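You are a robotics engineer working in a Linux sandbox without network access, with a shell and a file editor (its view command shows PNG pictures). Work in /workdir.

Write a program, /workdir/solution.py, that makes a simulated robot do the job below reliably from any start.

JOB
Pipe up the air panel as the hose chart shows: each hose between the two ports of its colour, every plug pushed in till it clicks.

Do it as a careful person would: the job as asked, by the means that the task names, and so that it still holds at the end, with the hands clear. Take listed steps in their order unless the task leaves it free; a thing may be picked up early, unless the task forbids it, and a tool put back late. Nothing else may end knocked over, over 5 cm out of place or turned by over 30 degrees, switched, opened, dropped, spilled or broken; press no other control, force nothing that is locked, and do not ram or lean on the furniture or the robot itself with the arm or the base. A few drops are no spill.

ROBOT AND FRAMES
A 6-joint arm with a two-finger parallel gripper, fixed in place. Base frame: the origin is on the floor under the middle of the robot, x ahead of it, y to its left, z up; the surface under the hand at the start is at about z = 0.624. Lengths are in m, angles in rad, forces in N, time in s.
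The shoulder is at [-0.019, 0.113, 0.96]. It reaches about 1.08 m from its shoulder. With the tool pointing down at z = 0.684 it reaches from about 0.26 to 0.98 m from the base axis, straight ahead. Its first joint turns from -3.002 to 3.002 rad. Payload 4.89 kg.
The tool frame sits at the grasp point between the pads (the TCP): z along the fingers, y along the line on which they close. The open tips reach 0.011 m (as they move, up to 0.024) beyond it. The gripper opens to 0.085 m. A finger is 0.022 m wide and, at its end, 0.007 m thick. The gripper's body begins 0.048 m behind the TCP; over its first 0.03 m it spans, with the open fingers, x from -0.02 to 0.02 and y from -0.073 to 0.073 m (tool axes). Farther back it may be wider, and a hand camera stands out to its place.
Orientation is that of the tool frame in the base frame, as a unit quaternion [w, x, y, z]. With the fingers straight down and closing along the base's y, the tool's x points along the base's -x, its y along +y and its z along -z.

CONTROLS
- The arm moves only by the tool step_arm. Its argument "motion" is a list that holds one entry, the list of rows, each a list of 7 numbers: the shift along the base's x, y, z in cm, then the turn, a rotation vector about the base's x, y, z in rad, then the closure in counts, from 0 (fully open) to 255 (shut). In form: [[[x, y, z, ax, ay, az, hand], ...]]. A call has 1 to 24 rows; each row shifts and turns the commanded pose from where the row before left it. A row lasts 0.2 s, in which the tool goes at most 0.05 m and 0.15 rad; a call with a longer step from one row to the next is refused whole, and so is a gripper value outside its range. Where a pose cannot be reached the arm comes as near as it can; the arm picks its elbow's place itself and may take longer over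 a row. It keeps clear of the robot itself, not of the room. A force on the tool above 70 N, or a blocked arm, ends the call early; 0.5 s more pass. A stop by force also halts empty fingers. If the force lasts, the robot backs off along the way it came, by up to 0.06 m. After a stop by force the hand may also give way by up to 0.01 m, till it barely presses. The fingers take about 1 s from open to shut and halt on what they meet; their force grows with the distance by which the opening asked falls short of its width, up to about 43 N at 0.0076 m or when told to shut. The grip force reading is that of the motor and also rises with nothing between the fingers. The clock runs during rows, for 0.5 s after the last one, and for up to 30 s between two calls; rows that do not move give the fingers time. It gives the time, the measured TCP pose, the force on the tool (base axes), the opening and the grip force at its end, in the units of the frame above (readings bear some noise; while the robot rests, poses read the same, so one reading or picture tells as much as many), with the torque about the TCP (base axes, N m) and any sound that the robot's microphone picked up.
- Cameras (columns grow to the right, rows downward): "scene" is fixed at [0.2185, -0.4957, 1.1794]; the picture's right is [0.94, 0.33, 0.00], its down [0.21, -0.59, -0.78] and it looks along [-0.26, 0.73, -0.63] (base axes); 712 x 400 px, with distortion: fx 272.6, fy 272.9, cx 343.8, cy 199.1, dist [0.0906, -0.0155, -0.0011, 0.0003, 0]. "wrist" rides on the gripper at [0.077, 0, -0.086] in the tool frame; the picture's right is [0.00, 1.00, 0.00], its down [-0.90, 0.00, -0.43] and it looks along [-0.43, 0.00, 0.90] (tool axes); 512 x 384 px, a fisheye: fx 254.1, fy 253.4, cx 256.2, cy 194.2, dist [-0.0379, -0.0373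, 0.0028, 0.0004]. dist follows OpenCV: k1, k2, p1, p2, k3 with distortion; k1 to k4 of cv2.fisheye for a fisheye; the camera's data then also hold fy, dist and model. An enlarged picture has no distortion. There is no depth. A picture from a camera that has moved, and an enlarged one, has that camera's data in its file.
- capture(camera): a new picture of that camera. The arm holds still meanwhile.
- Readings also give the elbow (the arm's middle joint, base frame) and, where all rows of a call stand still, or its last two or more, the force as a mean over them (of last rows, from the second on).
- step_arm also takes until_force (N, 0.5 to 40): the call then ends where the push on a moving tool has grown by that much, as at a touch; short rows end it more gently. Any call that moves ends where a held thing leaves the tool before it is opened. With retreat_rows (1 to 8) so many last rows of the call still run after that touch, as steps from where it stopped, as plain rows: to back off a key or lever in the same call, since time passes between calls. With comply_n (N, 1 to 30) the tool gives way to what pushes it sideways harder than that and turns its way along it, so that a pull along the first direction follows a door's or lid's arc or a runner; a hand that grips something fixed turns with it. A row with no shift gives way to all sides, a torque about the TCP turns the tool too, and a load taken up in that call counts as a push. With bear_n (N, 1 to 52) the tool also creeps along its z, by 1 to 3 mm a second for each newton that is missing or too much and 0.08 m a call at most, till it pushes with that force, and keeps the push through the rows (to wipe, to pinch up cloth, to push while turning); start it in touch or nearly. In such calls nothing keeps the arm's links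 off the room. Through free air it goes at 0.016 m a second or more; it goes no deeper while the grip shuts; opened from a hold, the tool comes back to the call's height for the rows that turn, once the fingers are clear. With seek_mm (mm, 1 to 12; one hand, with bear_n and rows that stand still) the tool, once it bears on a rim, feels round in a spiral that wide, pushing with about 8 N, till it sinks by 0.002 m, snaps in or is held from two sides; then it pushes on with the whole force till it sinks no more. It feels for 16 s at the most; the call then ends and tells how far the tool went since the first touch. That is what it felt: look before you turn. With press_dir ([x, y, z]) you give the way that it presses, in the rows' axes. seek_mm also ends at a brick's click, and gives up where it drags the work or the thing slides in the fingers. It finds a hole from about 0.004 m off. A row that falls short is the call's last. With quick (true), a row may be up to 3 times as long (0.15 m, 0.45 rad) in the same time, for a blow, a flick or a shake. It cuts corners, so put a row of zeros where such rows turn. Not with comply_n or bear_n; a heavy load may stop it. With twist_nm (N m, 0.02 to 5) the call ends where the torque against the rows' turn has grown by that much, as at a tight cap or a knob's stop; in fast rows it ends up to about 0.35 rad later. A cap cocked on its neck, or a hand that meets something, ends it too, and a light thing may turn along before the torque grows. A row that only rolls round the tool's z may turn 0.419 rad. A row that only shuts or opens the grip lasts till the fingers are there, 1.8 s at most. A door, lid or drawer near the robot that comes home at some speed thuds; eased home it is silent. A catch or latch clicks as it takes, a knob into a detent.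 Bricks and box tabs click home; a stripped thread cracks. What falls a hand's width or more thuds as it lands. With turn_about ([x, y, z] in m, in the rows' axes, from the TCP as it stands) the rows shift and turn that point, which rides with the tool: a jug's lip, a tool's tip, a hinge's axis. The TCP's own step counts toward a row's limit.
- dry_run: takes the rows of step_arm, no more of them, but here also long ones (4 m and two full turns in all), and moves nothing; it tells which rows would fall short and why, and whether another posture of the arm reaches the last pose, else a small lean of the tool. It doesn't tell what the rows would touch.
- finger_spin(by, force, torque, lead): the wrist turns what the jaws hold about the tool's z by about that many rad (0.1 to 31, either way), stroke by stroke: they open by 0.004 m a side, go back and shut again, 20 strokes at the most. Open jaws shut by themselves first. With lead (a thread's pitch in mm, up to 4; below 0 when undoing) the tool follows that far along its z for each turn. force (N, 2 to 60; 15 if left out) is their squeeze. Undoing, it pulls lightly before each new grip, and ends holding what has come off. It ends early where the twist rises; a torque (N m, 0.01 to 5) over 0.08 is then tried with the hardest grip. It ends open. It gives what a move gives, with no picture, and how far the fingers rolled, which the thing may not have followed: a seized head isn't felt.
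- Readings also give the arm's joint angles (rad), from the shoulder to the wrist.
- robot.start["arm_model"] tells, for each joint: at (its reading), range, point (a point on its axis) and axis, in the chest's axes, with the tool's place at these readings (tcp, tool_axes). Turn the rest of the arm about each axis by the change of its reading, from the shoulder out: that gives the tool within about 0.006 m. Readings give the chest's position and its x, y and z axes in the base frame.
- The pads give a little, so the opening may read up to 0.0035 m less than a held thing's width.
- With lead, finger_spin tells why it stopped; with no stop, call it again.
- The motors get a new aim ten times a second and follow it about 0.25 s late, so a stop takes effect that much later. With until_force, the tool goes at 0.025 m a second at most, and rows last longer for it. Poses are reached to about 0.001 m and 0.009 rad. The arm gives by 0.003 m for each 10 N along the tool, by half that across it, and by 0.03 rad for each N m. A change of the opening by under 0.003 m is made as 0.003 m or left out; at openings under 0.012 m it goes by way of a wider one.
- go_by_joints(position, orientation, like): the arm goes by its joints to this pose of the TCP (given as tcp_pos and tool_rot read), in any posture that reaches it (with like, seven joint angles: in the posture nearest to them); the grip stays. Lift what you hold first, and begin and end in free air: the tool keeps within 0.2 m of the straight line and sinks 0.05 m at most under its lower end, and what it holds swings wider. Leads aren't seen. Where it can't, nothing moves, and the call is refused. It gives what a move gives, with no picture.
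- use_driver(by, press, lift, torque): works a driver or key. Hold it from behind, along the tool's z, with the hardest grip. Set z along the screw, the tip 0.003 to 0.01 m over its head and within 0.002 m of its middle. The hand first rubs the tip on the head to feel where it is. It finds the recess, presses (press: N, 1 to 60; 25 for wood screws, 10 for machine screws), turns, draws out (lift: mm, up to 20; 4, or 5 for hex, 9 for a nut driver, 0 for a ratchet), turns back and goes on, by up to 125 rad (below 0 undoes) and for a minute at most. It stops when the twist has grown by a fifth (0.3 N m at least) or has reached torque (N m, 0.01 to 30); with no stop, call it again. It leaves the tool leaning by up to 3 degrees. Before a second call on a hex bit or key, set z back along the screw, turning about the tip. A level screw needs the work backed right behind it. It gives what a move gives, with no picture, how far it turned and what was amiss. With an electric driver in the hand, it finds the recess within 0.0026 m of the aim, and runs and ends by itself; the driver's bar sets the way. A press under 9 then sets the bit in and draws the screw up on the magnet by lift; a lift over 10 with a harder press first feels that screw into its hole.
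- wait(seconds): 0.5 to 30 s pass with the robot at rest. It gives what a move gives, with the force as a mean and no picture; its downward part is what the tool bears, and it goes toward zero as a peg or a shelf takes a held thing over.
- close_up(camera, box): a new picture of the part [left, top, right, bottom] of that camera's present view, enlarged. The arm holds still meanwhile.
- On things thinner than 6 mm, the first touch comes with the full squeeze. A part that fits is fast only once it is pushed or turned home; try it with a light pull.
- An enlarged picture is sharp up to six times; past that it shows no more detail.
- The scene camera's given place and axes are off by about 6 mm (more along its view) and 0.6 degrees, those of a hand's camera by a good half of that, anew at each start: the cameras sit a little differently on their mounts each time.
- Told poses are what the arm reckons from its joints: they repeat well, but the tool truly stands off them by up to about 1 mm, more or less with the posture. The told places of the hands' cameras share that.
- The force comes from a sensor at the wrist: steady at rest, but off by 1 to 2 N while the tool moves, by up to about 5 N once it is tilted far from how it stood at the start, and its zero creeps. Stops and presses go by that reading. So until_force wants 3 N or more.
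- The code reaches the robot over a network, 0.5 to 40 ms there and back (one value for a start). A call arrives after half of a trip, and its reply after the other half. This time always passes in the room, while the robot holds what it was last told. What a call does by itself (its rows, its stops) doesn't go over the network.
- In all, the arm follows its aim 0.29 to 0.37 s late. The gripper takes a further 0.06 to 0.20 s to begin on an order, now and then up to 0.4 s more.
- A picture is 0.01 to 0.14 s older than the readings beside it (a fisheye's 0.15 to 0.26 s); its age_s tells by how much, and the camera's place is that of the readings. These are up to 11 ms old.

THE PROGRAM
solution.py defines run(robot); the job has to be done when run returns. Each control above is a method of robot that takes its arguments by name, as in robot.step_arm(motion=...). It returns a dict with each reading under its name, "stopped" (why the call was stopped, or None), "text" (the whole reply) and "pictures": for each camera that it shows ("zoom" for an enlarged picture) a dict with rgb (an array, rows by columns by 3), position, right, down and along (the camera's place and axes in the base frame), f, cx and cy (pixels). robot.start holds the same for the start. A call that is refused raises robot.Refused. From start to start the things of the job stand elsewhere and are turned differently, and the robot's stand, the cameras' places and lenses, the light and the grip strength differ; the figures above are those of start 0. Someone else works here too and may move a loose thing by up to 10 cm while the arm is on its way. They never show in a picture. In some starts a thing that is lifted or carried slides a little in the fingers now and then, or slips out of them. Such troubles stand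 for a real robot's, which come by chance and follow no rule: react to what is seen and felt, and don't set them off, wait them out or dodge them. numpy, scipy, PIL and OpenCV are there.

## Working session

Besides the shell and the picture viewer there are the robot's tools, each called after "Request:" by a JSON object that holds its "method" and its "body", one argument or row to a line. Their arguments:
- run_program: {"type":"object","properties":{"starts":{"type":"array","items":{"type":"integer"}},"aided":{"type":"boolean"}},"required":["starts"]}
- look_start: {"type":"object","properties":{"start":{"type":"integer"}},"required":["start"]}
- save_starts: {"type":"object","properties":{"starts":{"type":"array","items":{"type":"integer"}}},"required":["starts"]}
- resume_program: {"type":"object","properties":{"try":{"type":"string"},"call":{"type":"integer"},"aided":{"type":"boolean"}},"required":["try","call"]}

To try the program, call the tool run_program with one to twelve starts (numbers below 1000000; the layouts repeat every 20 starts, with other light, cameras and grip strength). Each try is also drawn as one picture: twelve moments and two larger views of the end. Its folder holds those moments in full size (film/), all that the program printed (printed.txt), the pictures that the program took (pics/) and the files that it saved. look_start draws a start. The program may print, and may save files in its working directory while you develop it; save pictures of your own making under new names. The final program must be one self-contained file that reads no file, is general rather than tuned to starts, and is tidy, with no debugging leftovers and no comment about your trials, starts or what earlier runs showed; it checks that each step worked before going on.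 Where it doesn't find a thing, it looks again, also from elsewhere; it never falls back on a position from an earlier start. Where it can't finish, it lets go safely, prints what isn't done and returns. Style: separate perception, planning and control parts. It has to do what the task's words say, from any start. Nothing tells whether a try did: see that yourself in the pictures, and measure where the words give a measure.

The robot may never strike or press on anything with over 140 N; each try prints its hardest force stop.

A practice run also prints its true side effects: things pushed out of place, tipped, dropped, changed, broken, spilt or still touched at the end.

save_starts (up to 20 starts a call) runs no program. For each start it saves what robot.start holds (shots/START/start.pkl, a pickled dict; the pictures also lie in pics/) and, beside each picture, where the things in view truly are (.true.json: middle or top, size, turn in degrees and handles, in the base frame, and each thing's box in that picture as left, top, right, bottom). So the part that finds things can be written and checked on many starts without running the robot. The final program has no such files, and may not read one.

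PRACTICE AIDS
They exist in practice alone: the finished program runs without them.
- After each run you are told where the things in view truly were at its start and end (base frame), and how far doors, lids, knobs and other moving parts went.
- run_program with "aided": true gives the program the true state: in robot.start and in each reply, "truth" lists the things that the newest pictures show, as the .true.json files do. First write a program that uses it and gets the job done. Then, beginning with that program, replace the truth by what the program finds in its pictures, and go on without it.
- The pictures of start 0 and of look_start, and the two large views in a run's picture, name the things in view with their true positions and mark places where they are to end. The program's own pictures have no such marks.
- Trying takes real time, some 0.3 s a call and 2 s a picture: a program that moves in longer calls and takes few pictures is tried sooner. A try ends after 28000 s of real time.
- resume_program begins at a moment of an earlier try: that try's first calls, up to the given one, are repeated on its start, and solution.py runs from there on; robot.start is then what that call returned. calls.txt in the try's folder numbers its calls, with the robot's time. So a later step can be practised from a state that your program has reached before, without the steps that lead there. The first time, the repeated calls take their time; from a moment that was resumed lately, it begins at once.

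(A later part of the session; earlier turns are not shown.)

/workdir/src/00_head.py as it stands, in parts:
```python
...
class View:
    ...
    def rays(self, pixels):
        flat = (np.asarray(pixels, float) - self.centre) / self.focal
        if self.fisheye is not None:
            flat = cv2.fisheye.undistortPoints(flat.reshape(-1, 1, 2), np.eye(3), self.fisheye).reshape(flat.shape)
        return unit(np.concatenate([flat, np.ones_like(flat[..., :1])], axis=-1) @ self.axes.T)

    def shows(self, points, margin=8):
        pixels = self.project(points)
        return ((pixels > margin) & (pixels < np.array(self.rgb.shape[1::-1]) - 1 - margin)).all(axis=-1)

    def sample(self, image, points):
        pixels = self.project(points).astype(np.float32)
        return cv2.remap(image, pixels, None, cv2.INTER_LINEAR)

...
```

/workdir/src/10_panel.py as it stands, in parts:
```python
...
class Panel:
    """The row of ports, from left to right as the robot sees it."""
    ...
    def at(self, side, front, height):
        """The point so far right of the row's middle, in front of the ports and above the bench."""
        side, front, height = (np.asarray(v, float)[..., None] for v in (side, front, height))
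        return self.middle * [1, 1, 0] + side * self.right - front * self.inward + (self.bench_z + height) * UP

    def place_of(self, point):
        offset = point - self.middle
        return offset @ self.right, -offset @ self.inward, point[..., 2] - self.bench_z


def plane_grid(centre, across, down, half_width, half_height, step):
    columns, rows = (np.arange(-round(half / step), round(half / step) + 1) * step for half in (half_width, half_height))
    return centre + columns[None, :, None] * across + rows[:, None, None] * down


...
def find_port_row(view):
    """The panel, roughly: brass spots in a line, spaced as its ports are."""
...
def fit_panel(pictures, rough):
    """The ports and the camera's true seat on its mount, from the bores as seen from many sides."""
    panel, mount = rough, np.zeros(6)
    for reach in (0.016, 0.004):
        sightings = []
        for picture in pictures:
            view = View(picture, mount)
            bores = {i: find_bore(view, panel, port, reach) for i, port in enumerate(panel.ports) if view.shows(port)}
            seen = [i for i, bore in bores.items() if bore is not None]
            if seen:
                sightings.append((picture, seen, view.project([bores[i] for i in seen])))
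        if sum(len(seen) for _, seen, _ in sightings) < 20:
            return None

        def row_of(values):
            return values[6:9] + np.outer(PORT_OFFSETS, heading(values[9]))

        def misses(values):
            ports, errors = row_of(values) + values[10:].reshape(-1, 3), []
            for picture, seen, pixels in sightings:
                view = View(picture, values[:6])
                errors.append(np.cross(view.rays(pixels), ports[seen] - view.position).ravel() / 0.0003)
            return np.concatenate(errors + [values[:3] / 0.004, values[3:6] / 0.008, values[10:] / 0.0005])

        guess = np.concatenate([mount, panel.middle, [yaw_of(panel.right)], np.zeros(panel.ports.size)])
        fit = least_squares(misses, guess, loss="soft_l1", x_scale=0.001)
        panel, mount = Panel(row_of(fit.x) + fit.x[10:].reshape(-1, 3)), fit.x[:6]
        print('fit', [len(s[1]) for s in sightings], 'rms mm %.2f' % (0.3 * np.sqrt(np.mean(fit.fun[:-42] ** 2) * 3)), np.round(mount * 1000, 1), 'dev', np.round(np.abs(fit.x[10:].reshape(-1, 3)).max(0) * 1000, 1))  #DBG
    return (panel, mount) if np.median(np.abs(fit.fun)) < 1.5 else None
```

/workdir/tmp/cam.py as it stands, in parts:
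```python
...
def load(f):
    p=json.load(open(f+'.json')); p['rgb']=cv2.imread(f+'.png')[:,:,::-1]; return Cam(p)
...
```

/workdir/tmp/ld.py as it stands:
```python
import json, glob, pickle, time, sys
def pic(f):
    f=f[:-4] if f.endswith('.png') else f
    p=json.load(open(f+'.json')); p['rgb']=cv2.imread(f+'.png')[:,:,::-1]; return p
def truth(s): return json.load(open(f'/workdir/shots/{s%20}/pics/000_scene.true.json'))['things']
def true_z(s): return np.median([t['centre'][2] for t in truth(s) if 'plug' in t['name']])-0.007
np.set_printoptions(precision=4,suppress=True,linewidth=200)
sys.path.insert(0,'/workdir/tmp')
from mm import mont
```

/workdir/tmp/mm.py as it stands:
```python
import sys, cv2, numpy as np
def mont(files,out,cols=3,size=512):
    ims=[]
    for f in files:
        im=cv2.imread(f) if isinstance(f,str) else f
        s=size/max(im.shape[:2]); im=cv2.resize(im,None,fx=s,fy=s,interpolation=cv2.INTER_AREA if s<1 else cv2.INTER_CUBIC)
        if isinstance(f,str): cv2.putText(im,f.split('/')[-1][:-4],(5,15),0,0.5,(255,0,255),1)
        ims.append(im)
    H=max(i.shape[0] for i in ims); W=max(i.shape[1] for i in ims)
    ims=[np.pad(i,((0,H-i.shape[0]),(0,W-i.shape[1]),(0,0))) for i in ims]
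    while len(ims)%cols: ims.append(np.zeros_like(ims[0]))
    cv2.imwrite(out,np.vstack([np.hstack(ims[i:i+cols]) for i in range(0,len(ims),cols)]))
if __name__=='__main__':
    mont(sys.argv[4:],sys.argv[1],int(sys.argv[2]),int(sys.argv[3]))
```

Request:
{"method": "run_program", "body": {
  "starts": [10,11,12,13,14,15,3,5,2,9]
}}

```text
start 10: the program crashed; ended at 28 s after 25 calls; force stops 0; side effects: none; picture: runs/007_start10/film.png
truly, at the start (base frame, m): yellow hose middle [0.309, 0.563, 0.619]; yellow plug middle [0.333, 0.698, 0.62], turned -22.0 degrees; yellow plug middle [0.395, 0.672, 0.62], turned -27.0 degrees; blue hose middle [0.29, 0.536, 0.621]; blue plug middle [0.418, 0.573, 0.621], turned -86.0 degrees; blue plug middle [0.424, 0.539, 0.62], turned -76.0 degrees; green hose middle [0.396, 0.468, 0.617]; green plug middle [0.506, 0.549, 0.62], turned -67.0 degrees; green plug middle [0.531, 0.49, 0.62], turned -67.0 degrees; black hose middle [0.526, 0.361, 0.619]; black plug middle [0.594, 0.479, 0.62], turned -42.0 degrees; black plug middle [0.634, 0.442, 0.62], turned -42.0 degrees; red hose middle [0.543, 0.285, 0.618]; red plug middle [0.667, 0.337, 0.62], turned -80.0 degrees; red plug middle [0.679, 0.285, 0.62], turned -78.0 degrees; orange hose middle [0.715, 0.112, 0.617]
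truly, at the end (base frame, m): yellow hose middle [0.309, 0.563, 0.619]; yellow plug middle [0.333, 0.698, 0.62], turned -22.0 degrees; yellow plug middle [0.395, 0.672, 0.62], turned -27.0 degrees; blue hose middle [0.29, 0.536, 0.621]; blue plug middle [0.418, 0.573, 0.621], turned -86.0 degrees; blue plug middle [0.424, 0.539, 0.62], turned -76.0 degrees; green hose middle [0.396, 0.468, 0.617]; green plug middle [0.506, 0.549, 0.62], turned -67.0 degrees; green plug middle [0.531, 0.49, 0.62], turned -67.0 degrees; black hose middle [0.526, 0.361, 0.619]; black plug middle [0.594, 0.479, 0.62], turned -42.0 degrees; black plug middle [0.634, 0.442, 0.62], turned -42.0 degrees; red hose middle [0.543, 0.285, 0.618]; red plug middle [0.667, 0.337, 0.62], turned -80.0 degrees; red plug middle [0.679, 0.285, 0.62], turned -78.0 degrees; orange hose middle [0.715, 0.112, 0.617]
row score 10.636363636363631 42
Traceback (most recent call last):
  File "solution.py", line 271, in run
    P,a.mount=fit_panel(pics,P)
    ^^^^^^^^^
TypeError: cannot unpack non-iterable NoneType object

start 11: the program ran to its end; ended at 37 s after 31 calls; force stops 0; side effects: none; picture: runs/007_start11/film.png
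truly, at the start (base frame, m): yellow hose middle [0.35, 0.469, 0.625]; yellow plug middle [0.319, 0.61, 0.625], turned 2.0 degrees; yellow plug middle [0.42, 0.591, 0.626], turned -18.0 degrees; blue hose middle [0.378, 0.382, 0.624]; blue plug middle [0.47, 0.481, 0.628], turned -53.0 degrees; blue plug middle [0.5, 0.438, 0.625], turned -52.0 degrees; green hose middle [0.404, 0.48, 0.627]; green plug middle [0.527, 0.543, 0.625], turned -74.0 degrees; green plug middle [0.538, 0.486, 0.625], turned -76.0 degrees; black hose middle [0.52, 0.323, 0.622]; black plug middle [0.584, 0.444, 0.625], turned -41.0 degrees; black plug middle [0.633, 0.402, 0.625], turned -41.0 degrees; red hose middle [0.588, 0.187, 0.622]; red plug middle [0.635, 0.318, 0.625], turned -29.0 degrees; red plug middle [0.669, 0.289, 0.625], turned -24.0 degrees; orange hose middle [0.658, 0.075, 0.624]
truly, at the end (base frame, m): yellow hose middle [0.35, 0.469, 0.625]; yellow plug middle [0.319, 0.61, 0.625], turned 2.0 degrees; yellow plug middle [0.42, 0.591, 0.626], turned -18.0 degrees; blue hose middle [0.378, 0.382, 0.624]; blue plug middle [0.47, 0.481, 0.628], turned -53.0 degrees; blue plug middle [0.5, 0.438, 0.625], turned -52.0 degrees; green hose middle [0.404, 0.48, 0.627]; green plug middle [0.527, 0.543, 0.625], turned -74.0 degrees; green plug middle [0.538, 0.486, 0.625], turned -76.0 degrees; black hose middle [0.52, 0.323, 0.622]; black plug middle [0.584, 0.444, 0.625], turned -41.0 degrees; black plug middle [0.633, 0.402, 0.625], turned -41.0 degrees; red hose middle [0.588, 0.187, 0.622]; red plug middle [0.635, 0.318, 0.625], turned -29.0 degrees; red plug middle [0.669, 0.289, 0.625], turned -24.0 degrees; orange hose middle [0.658, 0.075, 0.624]
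row score 9.601256744757857 34
fit [7, 5, 1, 1, 1, 5] rms mm 1.02 [ 2.2  0.7  2.1 10.6  1.3  1.3] dev [0.4 1.  0.4]
fit [7, 5, 3, 1, 5, 5] rms mm 0.11 [-2.3  0.8 -2.6  3.1 -3.5  0.6] dev [0.1 0.1 0.1]
bench 0.6210 [0.826 0.908]

start 12: the program ran to its end; ended at 38 s after 31 calls; force stops 0; side effects: none; picture: runs/007_start12/film.png
truly, at the start (base frame, m): yellow hose middle [0.234, 0.712, 0.629]; yellow plug middle [0.303, 0.831, 0.632], turned -44.0 degrees; yellow plug middle [0.349, 0.787, 0.632], turned -44.0 degrees; blue hose middle [0.366, 0.572, 0.629]; blue plug middle [0.39, 0.707, 0.632], turned -24.0 degrees; blue plug middle [0.448, 0.681, 0.632], turned -24.0 degrees; green hose middle [0.462, 0.539, 0.629]; green plug middle [0.508, 0.665, 0.632], turned -35.0 degrees; green plug middle [0.559, 0.638, 0.632], turned -32.0 degrees; black hose middle [0.492, 0.438, 0.63]; black plug middle [0.584, 0.533, 0.632], turned 142.0 degrees; black plug middle [0.61, 0.484, 0.634], turned 102.0 degrees; red hose middle [0.636, 0.342, 0.631]; red plug middle [0.669, 0.473, 0.632], turned -26.0 degrees; red plug middle [0.701, 0.457, 0.632], turned -16.0 degrees; orange hose middle [0.673, 0.278, 0.63]
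truly, at the end (base frame, m): yellow hose middle [0.234, 0.712, 0.629]; yellow plug middle [0.303, 0.831, 0.632], turned -44.0 degrees; yellow plug middle [0.349, 0.787, 0.632], turned -44.0 degrees; blue hose middle [0.366, 0.572, 0.629]; blue plug middle [0.39, 0.707, 0.632], turned -24.0 degrees; blue plug middle [0.448, 0.681, 0.632], turned -24.0 degrees; green hose middle [0.462, 0.539, 0.629]; green plug middle [0.508, 0.665, 0.632], turned -35.0 degrees; green plug middle [0.559, 0.638, 0.632], turned -32.0 degrees; black hose middle [0.492, 0.438, 0.63]; black plug middle [0.584, 0.533, 0.632], turned 142.0 degrees; black plug middle [0.61, 0.484, 0.634], turned 102.0 degrees; red hose middle [0.636, 0.342, 0.631]; red plug middle [0.669, 0.473, 0.632], turned -26.0 degrees; red plug middle [0.701, 0.457, 0.632], turned -16.0 degrees; orange hose middle [0.673, 0.278, 0.63]
row score 11.005181882094975 97
fit [7, 5, 5, 3, 5, 5] rms mm 0.08 [-1.4 -1.7  1.9 -6.1  3.5 -8.8] dev [0.1 0.1 0.1]
fit [7, 5, 4, 5, 5, 5, 5, 5, 4, 5] rms mm 0.18 [-2.1 -2.   1.4 -9.3  3.6 -8.6] dev [0.1 0.1 0.2]
bench 0.6249 [0.957 0.908]

start 13: the program crashed; ended at 28 s after 25 calls; force stops 0; side effects: none; picture: runs/007_start13/film.png
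truly, at the start (base frame, m): yellow hose middle [0.231, 0.704, 0.621]; yellow plug middle [0.333, 0.796, 0.624], turned -61.0 degrees; yellow plug middle [0.364, 0.74, 0.624], turned -61.0 degrees; blue hose middle [0.395, 0.592, 0.621]; blue plug middle [0.445, 0.72, 0.624], turned -35.0 degrees; blue plug middle [0.497, 0.683, 0.624], turned -35.0 degrees; green hose middle [0.465, 0.454, 0.621]; green plug middle [0.498, 0.587, 0.624], turned -27.0 degrees; green plug middle [0.555, 0.558, 0.624], turned -27.0 degrees; black hose middle [0.549, 0.41, 0.621]; black plug middle [0.611, 0.533, 0.624], turned -40.0 degrees; black plug middle [0.66, 0.491, 0.624], turned -40.0 degrees; red hose middle [0.605, 0.27, 0.621]; red plug middle [0.649, 0.387, 0.624], turned -19.0 degrees; red plug middle [0.71, 0.366, 0.624], turned -19.0 degrees; orange hose middle [0.623, 0.177, 0.621]
truly, at the end (base frame, m): yellow hose middle [0.231, 0.704, 0.621]; yellow plug middle [0.333, 0.796, 0.624], turned -61.0 degrees; yellow plug middle [0.364, 0.74, 0.624], turned -61.0 degrees; blue hose middle [0.395, 0.592, 0.621]; blue plug middle [0.445, 0.72, 0.624], turned -35.0 degrees; blue plug middle [0.497, 0.683, 0.624], turned -35.0 degrees; green hose middle [0.465, 0.454, 0.621]; green plug middle [0.498, 0.587, 0.624], turned -27.0 degrees; green plug middle [0.555, 0.558, 0.624], turned -27.0 degrees; black hose middle [0.549, 0.41, 0.621]; black plug middle [0.611, 0.533, 0.624], turned -40.0 degrees; black plug middle [0.66, 0.491, 0.624], turned -40.0 degrees; red hose middle [0.605, 0.27, 0.621]; red plug middle [0.649, 0.387, 0.624], turned -19.0 degrees; red plug middle [0.71, 0.366, 0.624], turned -19.0 degrees; orange hose middle [0.623, 0.177, 0.621]
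row score 11.425244177310292 47
Traceback (most recent call last):
  File "solution.py", line 271, in run
    P,a.mount=fit_panel(pics,P)
    ^^^^^^^^^
TypeError: cannot unpack non-iterable NoneType object

start 14: the program ran to its end; ended at 38 s after 31 calls; force stops 0; side effects: none; picture: runs/007_start14/film.png
truly, at the start (base frame, m): yellow hose middle [0.223, 0.496, 0.632]; yellow plug middle [0.322, 0.591, 0.635], turned -60.0 degrees; yellow plug middle [0.355, 0.536, 0.635], turned -60.0 degrees; blue hose middle [0.322, 0.391, 0.632]; blue plug middle [0.394, 0.507, 0.635], turned -45.0 degrees; blue plug middle [0.439, 0.462, 0.635], turned -45.0 degrees; green hose middle [0.405, 0.291, 0.634]; green plug middle [0.481, 0.405, 0.635], turned -45.0 degrees; green plug middle [0.518, 0.365, 0.635], turned -46.0 degrees; black hose middle [0.467, 0.246, 0.634]; black plug middle [0.583, 0.316, 0.635], turned -68.0 degrees; black plug middle [0.587, 0.294, 0.635], turned -55.0 degrees; red hose middle [0.592, 0.111, 0.635]; red plug middle [0.657, 0.229, 0.635], turned -43.0 degrees; red plug middle [0.705, 0.185, 0.635], turned -43.0 degrees; orange hose middle [0.539, 0.004, 0.632]
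truly, at the end (base frame, m): yellow hose middle [0.223, 0.496, 0.632]; yellow plug middle [0.322, 0.591, 0.635], turned -60.0 degrees; yellow plug middle [0.355, 0.536, 0.635], turned -60.0 degrees; blue hose middle [0.322, 0.391, 0.632]; blue plug middle [0.394, 0.507, 0.635], turned -45.0 degrees; blue plug middle [0.439, 0.462, 0.635], turned -45.0 degrees; green hose middle [0.405, 0.291, 0.634]; green plug middle [0.481, 0.405, 0.635], turned -45.0 degrees; green plug middle [0.518, 0.365, 0.635], turned -46.0 degrees; black hose middle [0.467, 0.246, 0.634]; black plug middle [0.583, 0.316, 0.635], turned -68.0 degrees; black plug middle [0.587, 0.294, 0.635], turned -55.0 degrees; red hose middle [0.592, 0.111, 0.635]; red plug middle [0.657, 0.229, 0.635], turned -43.0 degrees; red plug middle [0.705, 0.185, 0.635], turned -43.0 degrees; orange hose middle [0.539, 0.004, 0.632]
row score 11.422990232907589 60
fit [7, 5, 4, 5, 5, 5, 5, 5] rms mm 0.16 [ -3.7   0.8   2.4 -10.    3.2   0.4] dev [0.2 0.2 0.2]
fit [7, 5, 4, 5, 4, 5, 5, 5, 3, 5] rms mm 0.15 [-3.8  0.8  2.4 -9.9  3.3  0.2] dev [0.2 0.2 0.2]
bench 0.6289 [0.769 0.797]

start 15: the program crashed; ended at 29 s after 25 calls; force stops 0; side effects: none; picture: runs/007_start15/film.png
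truly, at the start (base frame, m): yellow hose middle [0.371, 0.592, 0.617]; yellow plug middle [0.445, 0.707, 0.62], turned -46.0 degrees; yellow plug middle [0.49, 0.661, 0.62], turned -46.0 degrees; blue hose middle [0.419, 0.391, 0.618]; blue plug middle [0.519, 0.488, 0.62], turned -61.0 degrees; blue plug middle [0.56, 0.405, 0.62], turned -72.0 degrees; green hose middle [0.529, 0.385, 0.617]; green plug middle [0.593, 0.506, 0.62], turned -41.0 degrees; green plug middle [0.641, 0.464, 0.62], turned -41.0 degrees; black hose middle [0.565, 0.286, 0.617]; black plug middle [0.673, 0.37, 0.62], turned -65.0 degrees; black plug middle [0.7, 0.312, 0.62], turned -65.0 degrees; red hose middle [0.703, 0.156, 0.623]; red plug middle [0.748, 0.283, 0.62], turned -34.0 degrees; red plug middle [0.801, 0.248, 0.62], turned -36.0 degrees; orange hose middle [0.646, 0.137, 0.617]
truly, at the end (base frame, m): yellow hose middle [0.371, 0.592, 0.617]; yellow plug middle [0.445, 0.707, 0.62], turned -46.0 degrees; yellow plug middle [0.49, 0.661, 0.62], turned -46.0 degrees; blue hose middle [0.419, 0.391, 0.618]; blue plug middle [0.519, 0.488, 0.62], turned -61.0 degrees; blue plug middle [0.56, 0.405, 0.62], turned -72.0 degrees; green hose middle [0.529, 0.385, 0.617]; green plug middle [0.593, 0.506, 0.62], turned -41.0 degrees; green plug middle [0.641, 0.464, 0.62], turned -41.0 degrees; black hose middle [0.565, 0.286, 0.617]; black plug middle [0.673, 0.37, 0.62], turned -65.0 degrees; black plug middle [0.7, 0.312, 0.62], turned -65.0 degrees; red hose middle [0.703, 0.156, 0.623]; red plug middle [0.748, 0.283, 0.62], turned -34.0 degrees; red plug middle [0.801, 0.248, 0.62], turned -36.0 degrees; orange hose middle [0.646, 0.137, 0.617]
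row score 9.650638617580755 47
Traceback (most recent call last):
  File "solution.py", line 271, in run
    P,a.mount=fit_panel(pics,P)
    ^^^^^^^^^
TypeError: cannot unpack non-iterable NoneType object

start 3: the program ran to its end; ended at 38 s after 31 calls; force stops 0; side effects: none; picture: runs/007_start3/film.png
truly, at the start (base frame, m): yellow hose middle [0.201, 0.594, 0.621]; yellow plug middle [0.213, 0.726, 0.624], turned -11.0 degrees; yellow plug middle [0.276, 0.714, 0.624], turned -11.0 degrees; blue hose middle [0.24, 0.511, 0.621]; blue plug middle [0.271, 0.644, 0.624], turned -27.0 degrees; blue plug middle [0.328, 0.615, 0.624], turned -27.0 degrees; green hose middle [0.352, 0.45, 0.623]; green plug middle [0.413, 0.576, 0.624], turned -39.0 degrees; green plug middle [0.455, 0.532, 0.624], turned -35.0 degrees; black hose middle [0.396, 0.39, 0.623]; black plug middle [0.482, 0.491, 0.625], turned -57.0 degrees; black plug middle [0.528, 0.443, 0.624], turned -56.0 degrees; red hose middle [0.494, 0.258, 0.621]; red plug middle [0.531, 0.389, 0.624], turned -29.0 degrees; red plug middle [0.587, 0.358, 0.624], turned -29.0 degrees; orange hose middle [0.621, 0.232, 0.621]
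truly, at the end (base frame, m): yellow hose middle [0.201, 0.594, 0.621]; yellow plug middle [0.213, 0.726, 0.624], turned -11.0 degrees; yellow plug middle [0.276, 0.714, 0.624], turned -11.0 degrees; blue hose middle [0.24, 0.511, 0.621]; blue plug middle [0.271, 0.644, 0.624], turned -27.0 degrees; blue plug middle [0.328, 0.615, 0.624], turned -27.0 degrees; green hose middle [0.352, 0.45, 0.623]; green plug middle [0.413, 0.576, 0.624], turned -39.0 degrees; green plug middle [0.455, 0.532, 0.624], turned -35.0 degrees; black hose middle [0.396, 0.39, 0.623]; black plug middle [0.482, 0.491, 0.625], turned -57.0 degrees; black plug middle [0.528, 0.443, 0.624], turned -56.0 degrees; red hose middle [0.494, 0.258, 0.621]; red plug middle [0.531, 0.389, 0.624], turned -29.0 degrees; red plug middle [0.587, 0.358, 0.624], turned -29.0 degrees; orange hose middle [0.621, 0.232, 0.621]
row score 11.235912847483089 38
fit [7, 5, 3, 5] rms mm 0.07 [ 0.1  1.4  0.4 -4.4 -5.6  1.2] dev [0.2 0.2 0.1]
fit [7, 5, 4, 5, 4, 5, 5, 5, 2, 5] rms mm 0.13 [ 2.   3.1  1.5  0.9 -4.4  1.9] dev [0.2 0.1 0.2]
bench 0.6180 [0.819 0.833]

start 5: the program crashed; ended at 28 s after 25 calls; force stops 0; side effects: none; picture: runs/007_start5/film.png
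truly, at the start (base frame, m): yellow hose middle [0.274, 0.516, 0.625]; yellow plug middle [0.283, 0.652, 0.628], turned -21.0 degrees; yellow plug middle [0.346, 0.635, 0.628], turned -17.0 degrees; blue hose middle [0.295, 0.41, 0.626]; blue plug middle [0.367, 0.521, 0.628], turned 153.0 degrees; blue plug middle [0.403, 0.475, 0.63], turned 113.0 degrees; green hose middle [0.406, 0.309, 0.628]; green plug middle [0.43, 0.438, 0.628], turned -22.0 degrees; green plug middle [0.445, 0.437, 0.628], turned -6.0 degrees; black hose middle [0.436, 0.259, 0.626]; black plug middle [0.523, 0.359, 0.628], turned 143.0 degrees; black plug middle [0.563, 0.279, 0.63], turned 92.0 degrees; red hose middle [0.505, 0.185, 0.625]; red plug middle [0.602, 0.282, 0.628], turned -59.0 degrees; red plug middle [0.636, 0.227, 0.628], turned -59.0 degrees; orange hose middle [0.522, 0.081, 0.625]
truly, at the end (base frame, m): yellow hose middle [0.274, 0.516, 0.625]; yellow plug middle [0.283, 0.652, 0.628], turned -21.0 degrees; yellow plug middle [0.346, 0.635, 0.628], turned -17.0 degrees; blue hose middle [0.295, 0.41, 0.626]; blue plug middle [0.367, 0.521, 0.628], turned 153.0 degrees; blue plug middle [0.403, 0.475, 0.63], turned 113.0 degrees; green hose middle [0.406, 0.309, 0.628]; green plug middle [0.43, 0.438, 0.628], turned -22.0 degrees; green plug middle [0.445, 0.437, 0.628], turned -6.0 degrees; black hose middle [0.436, 0.259, 0.626]; black plug middle [0.523, 0.359, 0.628], turned 143.0 degrees; black plug middle [0.563, 0.279, 0.63], turned 92.0 degrees; red hose middle [0.505, 0.185, 0.625]; red plug middle [0.602, 0.282, 0.628], turned -59.0 degrees; red plug middle [0.636, 0.227, 0.628], turned -59.0 degrees; orange hose middle [0.522, 0.081, 0.625]
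row score 10.924868519909863 46
Traceback (most recent call last):
  File "solution.py", line 271, in run
    P,a.mount=fit_panel(pics,P)
    ^^^^^^^^^
TypeError: cannot unpack non-iterable NoneType object

start 2: the program crashed; ended at 28 s after 25 calls; force stops 0; side effects: none; picture: runs/007_start2/film.png
truly, at the start (base frame, m): yellow hose middle [0.278, 0.707, 0.619]; yellow plug middle [0.385, 0.793, 0.622], turned -65.0 degrees; yellow plug middle [0.412, 0.735, 0.622], turned -65.0 degrees; blue hose middle [0.421, 0.507, 0.621]; blue plug middle [0.418, 0.645, 0.622], turned -13.0 degrees; blue plug middle [0.477, 0.629, 0.622], turned -10.0 degrees; green hose middle [0.478, 0.452, 0.621]; green plug middle [0.516, 0.572, 0.623], turned -34.0 degrees; green plug middle [0.566, 0.566, 0.622], turned -28.0 degrees; black hose middle [0.559, 0.415, 0.619]; black plug middle [0.622, 0.537, 0.622], turned -41.0 degrees; black plug middle [0.67, 0.494, 0.622], turned -41.0 degrees; red hose middle [0.616, 0.328, 0.621]; red plug middle [0.698, 0.433, 0.622], turned -48.0 degrees; red plug middle [0.709, 0.419, 0.622], turned -36.0 degrees; orange hose middle [0.693, 0.303, 0.621]
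truly, at the end (base frame, m): yellow hose middle [0.278, 0.707, 0.619]; yellow plug middle [0.385, 0.793, 0.622], turned -65.0 degrees; yellow plug middle [0.412, 0.735, 0.622], turned -65.0 degrees; blue hose middle [0.421, 0.507, 0.621]; blue plug middle [0.418, 0.645, 0.622], turned -13.0 degrees; blue plug middle [0.477, 0.629, 0.622], turned -10.0 degrees; green hose middle [0.478, 0.452, 0.621]; green plug middle [0.516, 0.572, 0.623], turned -34.0 degrees; green plug middle [0.566, 0.566, 0.622], turned -28.0 degrees; black hose middle [0.559, 0.415, 0.619]; black plug middle [0.622, 0.537, 0.622], turned -41.0 degrees; black plug middle [0.67, 0.494, 0.622], turned -41.0 degrees; red hose middle [0.616, 0.328, 0.621]; red plug middle [0.698, 0.433, 0.622], turned -48.0 degrees; red plug middle [0.709, 0.419, 0.622], turned -36.0 degrees; orange hose middle [0.693, 0.303, 0.621]
row score 10.738634099813492 66
Traceback (most recent call last):
  File "solution.py", line 271, in run
    P,a.mount=fit_panel(pics,P)
    ^^^^^^^^^
TypeError: cannot unpack non-iterable NoneType object

start 9: the program ran to its end; ended at 37 s after 31 calls; force stops 0; side effects: none; picture: runs/007_start9/film.png
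truly, at the start (base frame, m): yellow hose middle [0.182, 0.559, 0.626]; yellow plug middle [0.23, 0.688, 0.626], turned -32.0 degrees; yellow plug middle [0.279, 0.653, 0.626], turned -33.0 degrees; blue hose middle [0.23, 0.605, 0.623]; blue plug middle [0.287, 0.735, 0.626], turned -35.0 degrees; blue plug middle [0.326, 0.692, 0.626], turned -30.0 degrees; green hose middle [0.26, 0.566, 0.627]; green plug middle [0.381, 0.62, 0.626], turned -78.0 degrees; green plug middle [0.391, 0.596, 0.626], turned -66.0 degrees; black hose middle [0.44, 0.383, 0.626]; black plug middle [0.459, 0.522, 0.626], turned -18.0 degrees; black plug middle [0.498, 0.499, 0.627], turned -13.0 degrees; red hose middle [0.49, 0.343, 0.626]; red plug middle [0.554, 0.459, 0.626], turned -42.0 degrees; red plug middle [0.581, 0.441, 0.627], turned -30.0 degrees; orange hose middle [0.512, 0.316, 0.627]
truly, at the end (base frame, m): yellow hose middle [0.182, 0.559, 0.626]; yellow plug middle [0.23, 0.688, 0.626], turned -32.0 degrees; yellow plug middle [0.279, 0.653, 0.626], turned -33.0 degrees; blue hose middle [0.23, 0.605, 0.623]; blue plug middle [0.287, 0.735, 0.626], turned -35.0 degrees; blue plug middle [0.326, 0.692, 0.626], turned -30.0 degrees; green hose middle [0.26, 0.566, 0.627]; green plug middle [0.381, 0.62, 0.626], turned -78.0 degrees; green plug middle [0.391, 0.596, 0.626], turned -66.0 degrees; black hose middle [0.44, 0.383, 0.626]; black plug middle [0.459, 0.522, 0.626], turned -18.0 degrees; black plug middle [0.498, 0.499, 0.627], turned -13.0 degrees; red hose middle [0.49, 0.343, 0.626]; red plug middle [0.554, 0.459, 0.626], turned -42.0 degrees; red plug middle [0.581, 0.441, 0.627], turned -30.0 degrees; orange hose middle [0.512, 0.316, 0.627]
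truly, parts that move: top label chest drawer slides from 0 (shut) to 613 (open) mm: 0 at the start, 0 to 0 on the way, 0 at the end; second label chest drawer slides from 0 (shut) to 613 (open) mm: 0 at the start, 0 to 0 on the way, 0 at the end
row score 10.23212938200655 58
fit [7, 5, 4, 2, 5] rms mm 0.06 [ 0.4  1.5  0.2  2.5  1.  -5.8] dev [0.2 0.1 0.1]
fit [7, 5, 4, 5, 5, 5, 5, 5, 4, 5] rms mm 0.17 [ 0.3  1.3 -0.2 -1.7  1.6 -5.9] dev [0.1 0.1 0.1]
bench 0.6191 [0.845 0.847]
```

```bash
cd /workdir; python3 - <<'E'
s=open('/workdir/src/10_panel.py').read()
s=s.replace("for reach in (0.016, 0.004):","for reach in (0.018, 0.012, 0.004):").replace("in sightings) < 20:","in sightings) < 4:")
open('/workdir/src/10_panel.py','w').write(s)
E
cat > tmp/t3.py <<'E'
for f in ['src/00_head.py','src/10_panel.py','tmp/ld.py']: exec(open(f).read())
for s in [10,11,13,15,5,2,3]:
    d=f'runs/007_start{s}/pics/'
    W=sorted(glob.glob(d+'*wrist.png')); Zs=sorted(glob.glob(d+'*zoom.png'))
    p=find_port_row(View(pic(W[1]))); t=time.time()
    r=fit_panel([pic(f) for f in Zs[1:11]],p)
    print('==',s,round(time.time()-t,1),np.array(r[0].place_of(p.middle)),round(r[0].bench_z-true_z(s),4),np.linalg.norm(r[0].ports[[0,-1],:2],axis=1))
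Zs=sorted(glob.glob('runs/007_start11/pics/*zoom.png'))
mont(Zs[:12],'tmp/a.png',4,400)
E
python3 tmp/t3.py
```

```text
row score 10.636363636363631 42
fit [6, 5, 5] rms mm 0.08 [-0.1  0.5 -3.3  4.4  7.1  7. ] dev [0.2 0.2 0.1]
fit [6, 5, 4, 5, 3, 5, 5, 5, 2, 5] rms mm 0.15 [-1.7 -0.2 -8.8  2.5  9.3  6.5] dev [0.1 0.1 0.4]
fit [6, 5, 4, 5, 3, 5, 5, 5, 3, 5] rms mm 0.15 [-1.7 -0.2 -8.8  3.1  9.3  6.5] dev [0.1 0.1 0.4]
== 10 7.2 [ 0.0061 -0.0229  0.0401] -0.0003 [0.8587 0.867 ]
row score 9.601256744757857 34
fit [7, 5, 3, 3, 1, 5] rms mm 1.42 [-2.4  2.4  0.5 19.   2.4  1.5] dev [0.4 0.5 0.4]
fit [7, 5, 4, 5, 3, 5, 5, 5, 3, 5] rms mm 0.15 [-2.5 -0.2 -2.3  3.7 -0.1  1.8] dev [0.1 0.1 0.1]
fit [7, 5, 4, 5, 3, 5, 5, 5, 3, 5] rms mm 0.15 [-2.5 -0.2 -2.3  3.5 -0.1  1.8] dev [0.1 0.1 0.1]
== 11 9.1 [-0.0009 -0.014   0.0458] 0.002 [0.8256 0.9075]
row score 11.425244177310292 47
fit [7, 5, 1, 5] rms mm 0.13 [-5.  -0.  -5.2  9.8 -3.9  3.1] dev [0.3 0.4 0.2]
fit [7, 5, 4, 5, 3, 5, 4, 5, 3, 5] rms mm 0.23 [-6.2  1.3 -6.2 10.2 -1.3  4.3] dev [0.1 0.2 0.1]
fit [7, 5, 4, 5, 3, 5, 4, 5, 3, 5] rms mm 0.23 [-6.2  1.3 -6.2 10.3 -1.3  4.3] dev [0.1 0.2 0.1]
== 13 8.0 [-0.0053 -0.019   0.0444] 0.0011 [0.9211 0.9005]
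row score 9.650638617580755 47
fit [7, 5, 2, 5] rms mm 0.03 [ 0.1  0.4 -3.7 -0.3  2.8  2. ] dev [0.1 0.1 0.1]
fit [7, 5, 4, 5, 4, 5, 6, 5, 3, 5] rms mm 0.62 [ 1.2 -0.7 -3.6 -1.7  5.6  2. ] dev [0.1 0.1 0.3]
fit [7, 5, 4, 5, 4, 5, 5, 5, 3, 5] rms mm 0.15 [ 1.1 -0.  -3.2  2.6  5.8  2.1] dev [0.1 0.1 0.2]
== 15 7.1 [ 0.0055 -0.0135  0.0459] -0.0003 [0.8737 0.9326]
row score 10.924868519909863 46
fit [7, 5, 3, 5] rms mm 0.08 [-0.2  0.9 -3.4 -2.2 -4.9 -3.8] dev [0.2 0.2 0.2]
fit [7, 5, 4, 5, 4, 5, 5, 5, 4, 5] rms mm 0.16 [ 0.7  0.8 -4.2 -5.9 -2.7 -3.2] dev [0.2 0.1 0.2]
fit [7, 5, 4, 5, 4, 5, 5, 5, 4, 5] rms mm 0.16 [ 0.7  0.8 -4.2 -5.9 -2.7 -3.2] dev [0.2 0.1 0.2]
== 5 6.7 [-0.0005 -0.0126  0.0402] 0.0 [0.7756 0.7781]
row score 10.738634099813492 66
fit [7, 4, 2, 4, 5] rms mm 0.05 [ 5.2  1.  -2.2  3.3 -0.2 -6.1] dev [0.1 0.1 0.1]
fit [7, 5, 3, 5, 5, 5, 5, 5, 4, 5] rms mm 0.66 [ 4.9  0.7 -2.7 -2.4  1.9 -5.1] dev [0.1 0.2 0.2]
fit [7, 5, 3, 5, 4, 5, 5, 5, 4, 5] rms mm 0.14 [ 5.   1.2 -2.3  1.4  1.6 -5.2] dev [0.1 0.1 0.1]
== 2 7.7 [ 0.0042 -0.0149  0.0442] 0.0001 [0.9258 0.9488]
row score 11.235912847483089 38
fit [7, 5, 1, 5, 2, 5] rms mm 0.11 [ 2.5  2.2  1.  -2.7 -5.7  1.2] dev [0.1 0.2 0.2]
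fit [7, 5, 4, 5, 4, 5, 5, 5, 3, 5] rms mm 0.13 [ 2.   3.2  1.6  1.5 -4.3  1.9] dev [0.1 0.1 0.2]
fit [7, 5, 4, 5, 4, 5, 5, 5, 3, 5] rms mm 0.13 [ 2.   3.2  1.6  1.5 -4.3  1.9] dev [0.1 0.1 0.2]
== 3 6.9 [ 0.0031 -0.0085  0.0446] 0.0009 [0.8188 0.8326]
```

View /workdir/tmp/a.png

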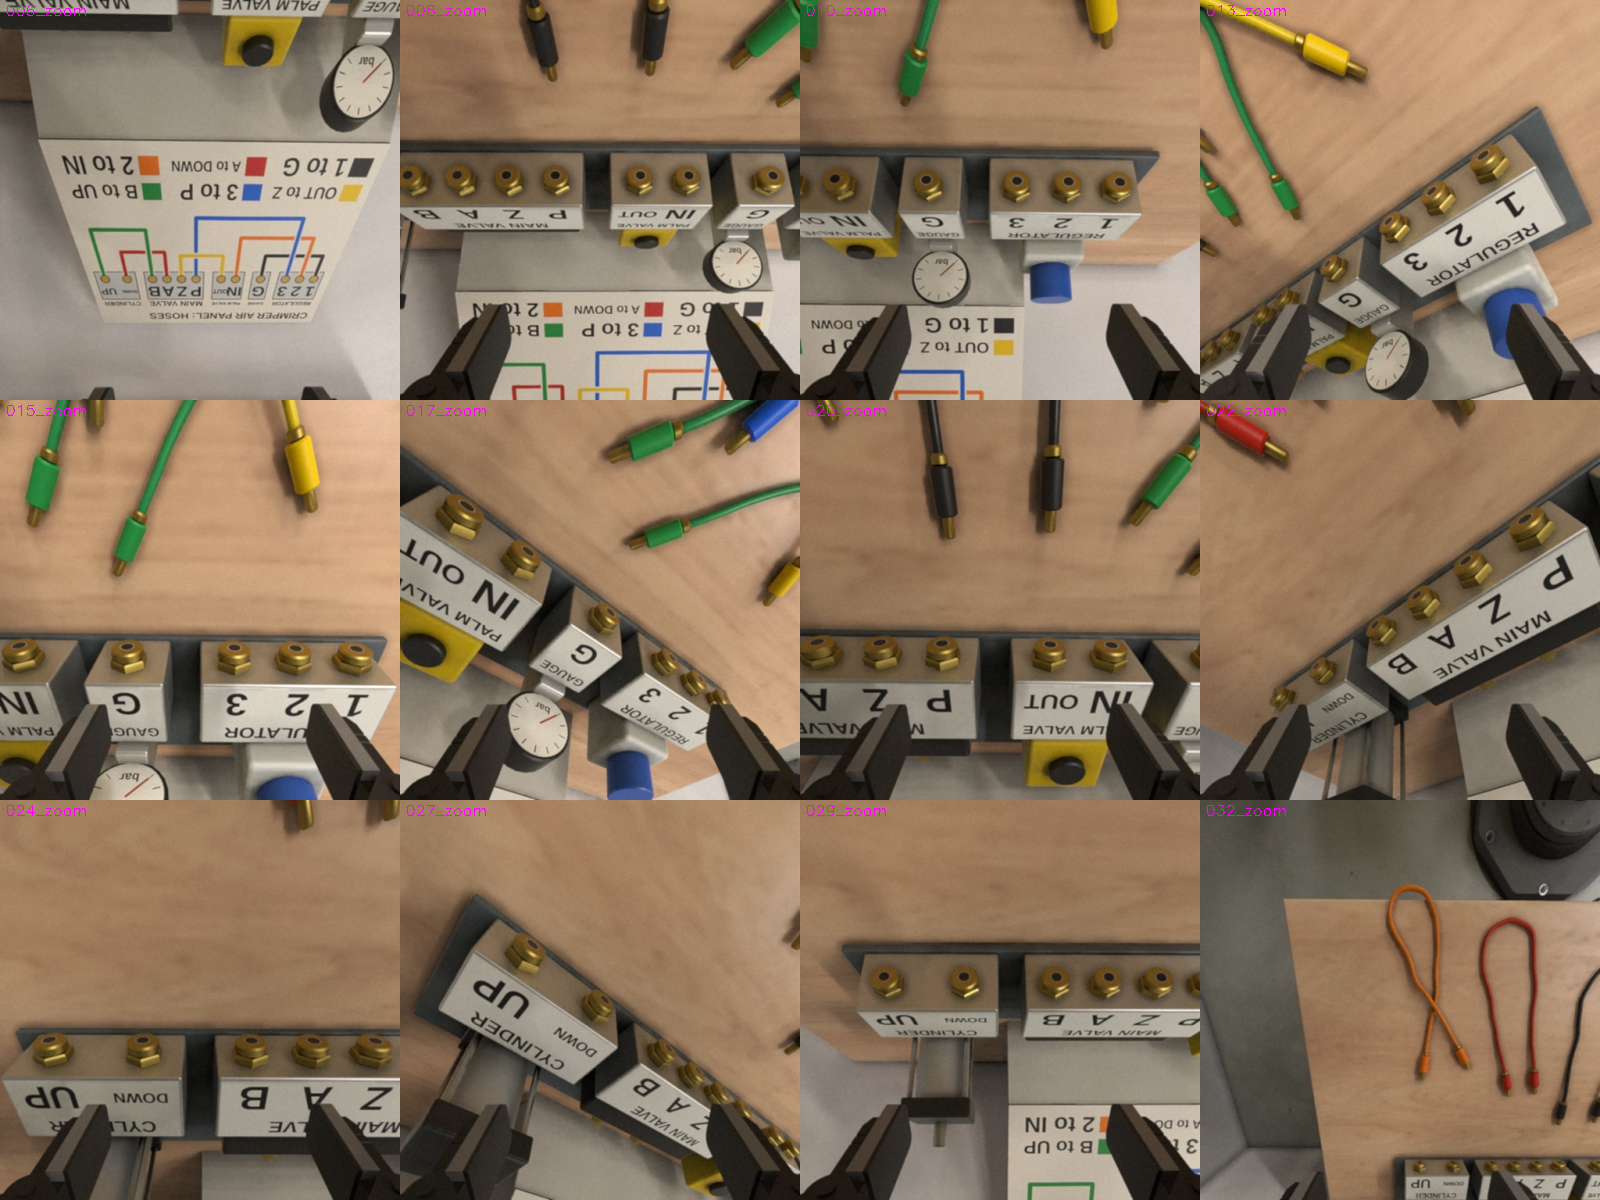

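```bash
cd /workdir; cat > tmp/t4.py <<'E'
for f in ['src/00_head.py','src/10_panel.py','tmp/ld.py']: exec(open(f).read())
o=pickle.load(open('runs/007_start11/out.pkl','rb')); P=Panel(o['ports']); m=o['mount']
V=[View(p,m) for p in [o['chart']]+o['cal']]
def tri(obs):
    A=np.zeros((3,3));b=np.zeros(3)
    for i,uv in obs:
        d=V[i].rays(np.array(uv)*1.28); M=np.eye(3)-np.outer(d,d); A+=M;b+=M@V[i].position
    return np.array(P.place_of(np.linalg.solve(A,b)))
print('chart low right',tri([(0,(39,139)),(1,(56,291)),(10,(209,304))]))
print('green corner',tri([(0,(90,229)),(10,(256,384))]))
print('blue corner',tri([(0,(195,217)),(1,(197,352))]))
print('gauge mid',tri([(0,(364,80)),(1,(336,265)),(2,(140,276))]))
print('knob top front',tri([(2,(251,298)),(5,(232,392))]))
print('cyl rod',tri([(10,(139,345)),(9,(5,395))]),'cyl top front', tri([(10,(173,316)),(9,(100,365))]))
print('block top corner',tri([(10,(198,213)),(8,(182,278)),(9,(222,232))]),tri([(10,(198,237)),(8,(178,336))]))
print('plate corner',tri([(10,(42,146)),(8,(17,229)),(9,(75,97))]),tri([(2,(359,153)),(3,(336,108)),(4,(385,239))]))
ims=[]
for s in [11,12,14,3,9]:
    o=pickle.load(open(f'runs/007_start{s}/out.pkl','rb')); P=Panel(o['ports']); m=o['mount']
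    g=plane_grid(P.at(0,0.19,0.007),P.right,-P.inward,0.58,0.21,0.001)
    out=np.zeros(g.shape,np.uint8); best=np.full(g.shape[:2],9.)
    for p in o['survey']:
        v=View(p,m); d=np.linalg.norm(g-v.position,axis=2)+9*~v.shows(g,1); k=d<best; out[k]=v.sample(v.rgb,g)[k]; best[k]=d[k]
    ims.append(out[:,:,::-1])
mont(ims[:4],'tmp/a.png',2,800)
E
python3 tmp/t4.py
```

```text
chart low right [ 0.19   -0.1652  0.1149]
green corner [ 0.1404 -0.1607  0.2085]
blue corner [ 0.0067 -0.2044  0.1934]
gauge mid [-0.1396 -0.0791  0.1007]
knob top front [-0.2492 -0.0942  0.1181]
cyl rod [ 0.2703 -0.1309  0.1586] cyl top front [ 0.2307 -0.1038  0.1339]
block top corner [ 0.2056 -0.0086  0.0681] [ 0.2057 -0.0645  0.0683]
plate corner [ 0.3341 -0.0142  0.0075] [-0.3333 -0.0132  0.0083]
```

View /workdir/tmp/a.png

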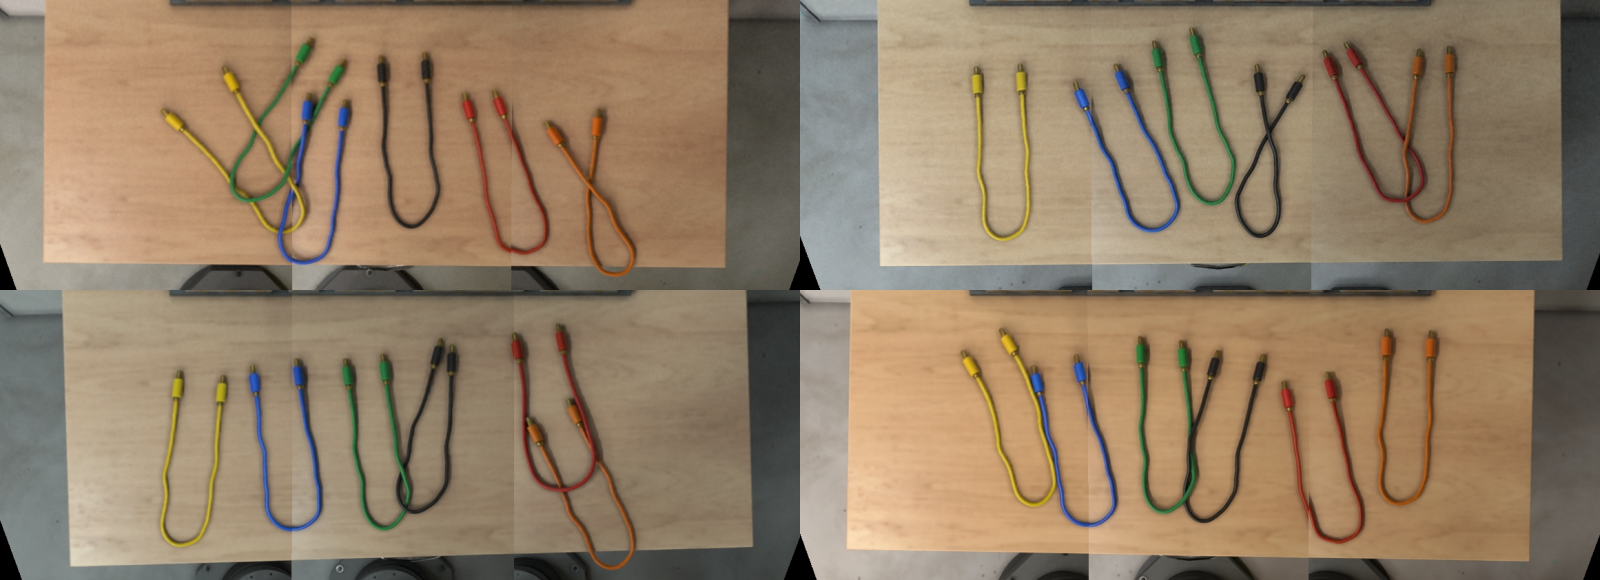

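```bash
cd /workdir; cat > tmp/t5.py <<'E'
for f in ['src/00_head.py','src/10_panel.py','tmp/ld.py']: exec(open(f).read())
def hsv(c): 
    return cv2.cvtColor(np.array(c,np.float32).reshape(-1,1,3),cv2.COLOR_RGB2HSV).reshape(-1,3)
plots=[]
import io,contextlib
for s in [11,12,14,3,9,10,13,15,5,2]:
    d=f'runs/007_start{s}/pics/'
    W=sorted(glob.glob(d+'*wrist.png')); Zs=sorted(glob.glob(d+'*zoom.png'))
    try: P,m=pickle.load(open(f'tmp/fit{s}.pkl','rb')); P=Panel(P)
    except Exception:
        with contextlib.redirect_stdout(io.StringIO()):
            P,m=fit_panel([pic(f) for f in Zs[1:11]],find_port_row(View(pic(W[1]))))
        pickle.dump((P.ports,m),open(f'tmp/fit{s}.pkl','wb'))
    v=View(pic(Zs[6]),m)
    wh=np.percentile(v.sample(v.rgb,plane_grid(P.at(0.06,-0.035,0.068),P.right,P.inward,0.03,0.02,0.001)).reshape(-1,3),70,axis=0)
    wd=np.median(v.sample(v.rgb,plane_grid(P.at(0,0.05,0),P.right,P.inward,0.08,0.03,0.001)).reshape(-1,3),axis=0)
    gain=wh.mean()/wh
    line='%2d white %s wood %s whsv %s |'%(s,wh.astype(int),wd.astype(int),np.round(hsv(wd*gain)[0,:2],2))
    v=View(pic(W[1]),m)
    for col in ['yellow','blue','green','black','red']:
        C=[]
        for t in truth(s):
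            if t['name']==col+' plug':
                C.append(v.sample(v.rgb,np.array(t['centre']).reshape(1,1,3))[0,0])
        h=hsv(np.mean(C,0)*gain)[0]; line+=' %s %3d %.2f %.2f'%(col[:3],h[0],h[1],h[2]/(wd*gain).max())
    print(line)
    im=np.full((330,400,3),255,np.uint8)
    for f in Zs[1:]:
        v=View(pic(f),m)
        g=plane_grid(P.at(0,0.16,0.007),P.right,-P.inward,0.47,0.15,0.001); k=v.shows(g)
        px=v.sample(cv2.GaussianBlur(v.rgb,(0,0),0.7),g)[k].astype(float)
        if len(px)<100: continue
        w=np.median(px,0); q=px/w*[1,0.8,0.65]; H=hsv(q)
        x=((H[:,0]+40)%360*3.3).astype(int); y=(H[:,1]*160).astype(int); k=x<400
        im[y[k],x[k]]=px[k][:,::-1]
        k&=H[:,1]>0.6; im[np.clip(329-(H[k,2]*120).astype(int),0,329),x[k]]=px[k][:,::-1]
    for hh in (0,20,40,60): im[:,int((hh+40)*3.3)]=128
    im[[80,269,209]]=128; cv2.putText(im,str(s),(5,20),0,0.6,(0,0,0),1)
    plots.append(im)
mont(plots[:8],'tmp/a.png',4,400)
E
python3 tmp/t5.py
```

```text
11 white [149 144 131] wood [158 123  92] whsv [25.45  0.34] | yel  52 0.73 1.37 blu 223 0.76 1.31 gre 138 0.63 0.76 bla 260 0.02 0.39 red   6 0.73 1.01
12 white [144 151 147] wood [155 137 110] whsv [29.07  0.3 ] | yel  48 0.76 0.67 blu 224 0.72 1.06 gre 143 0.55 0.73 bla 243 0.08 0.32 red   4 0.67 0.92
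14 white [140 150 143] wood [149 131 107] whsv [23.75  0.3 ] | yel  47 0.97 0.83 blu 225 0.73 0.96 gre 141 0.55 0.90 bla 306 0.01 0.33 red  10 0.83 1.10
 3 white [154 149 137] wood [164 129  91] whsv [30.18  0.38] | yel  40 0.73 1.17 blu 219 0.73 1.02 gre 127 0.55 0.84 bla 347 0.10 0.29 red 352 0.71 1.08
 9 white [126 128 134] wood [149 123 109] whsv [23.98  0.31] | yel  45 0.97 0.75 blu 223 0.79 0.75 gre 133 0.69 0.61 bla  26 0.08 0.52 red   5 0.77 1.20
10 white [163 151 161] wood [169 136 120] whsv [31.97  0.28] | yel  47 0.66 1.10 blu 217 0.75 1.05 gre 133 0.55 0.83 bla 207 0.06 0.37 red 358 0.67 0.92
13 white [139 135 132] wood [144 116  83] whsv [33.96  0.39] | yel  37 0.84 0.94 blu 219 0.73 0.85 gre 125 0.49 0.87 bla 355 0.04 0.40 red 353 0.68 1.14
15 white [151 148 146] wood [158 133 110] whsv [29.75  0.28] | yel  48 0.71 1.03 blu 223 0.72 1.11 gre 139 0.54 0.87 bla 315 0.03 0.31 red   4 0.68 0.95
 5 white [158 149 140] wood [172 134 104] whsv [27.15  0.32] | yel  48 0.70 0.97 blu 220 0.76 1.02 gre 138 0.56 0.81 bla 218 0.09 0.30 red 359 0.65 0.87
 2 white [144 134 135] wood [154 118  99] whsv [26.29  0.31] | yel  54 0.82 0.89 blu 217 0.71 1.24 gre 135 0.59 0.89 bla 138 0.10 0.38 red   7 0.67 0.91
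```

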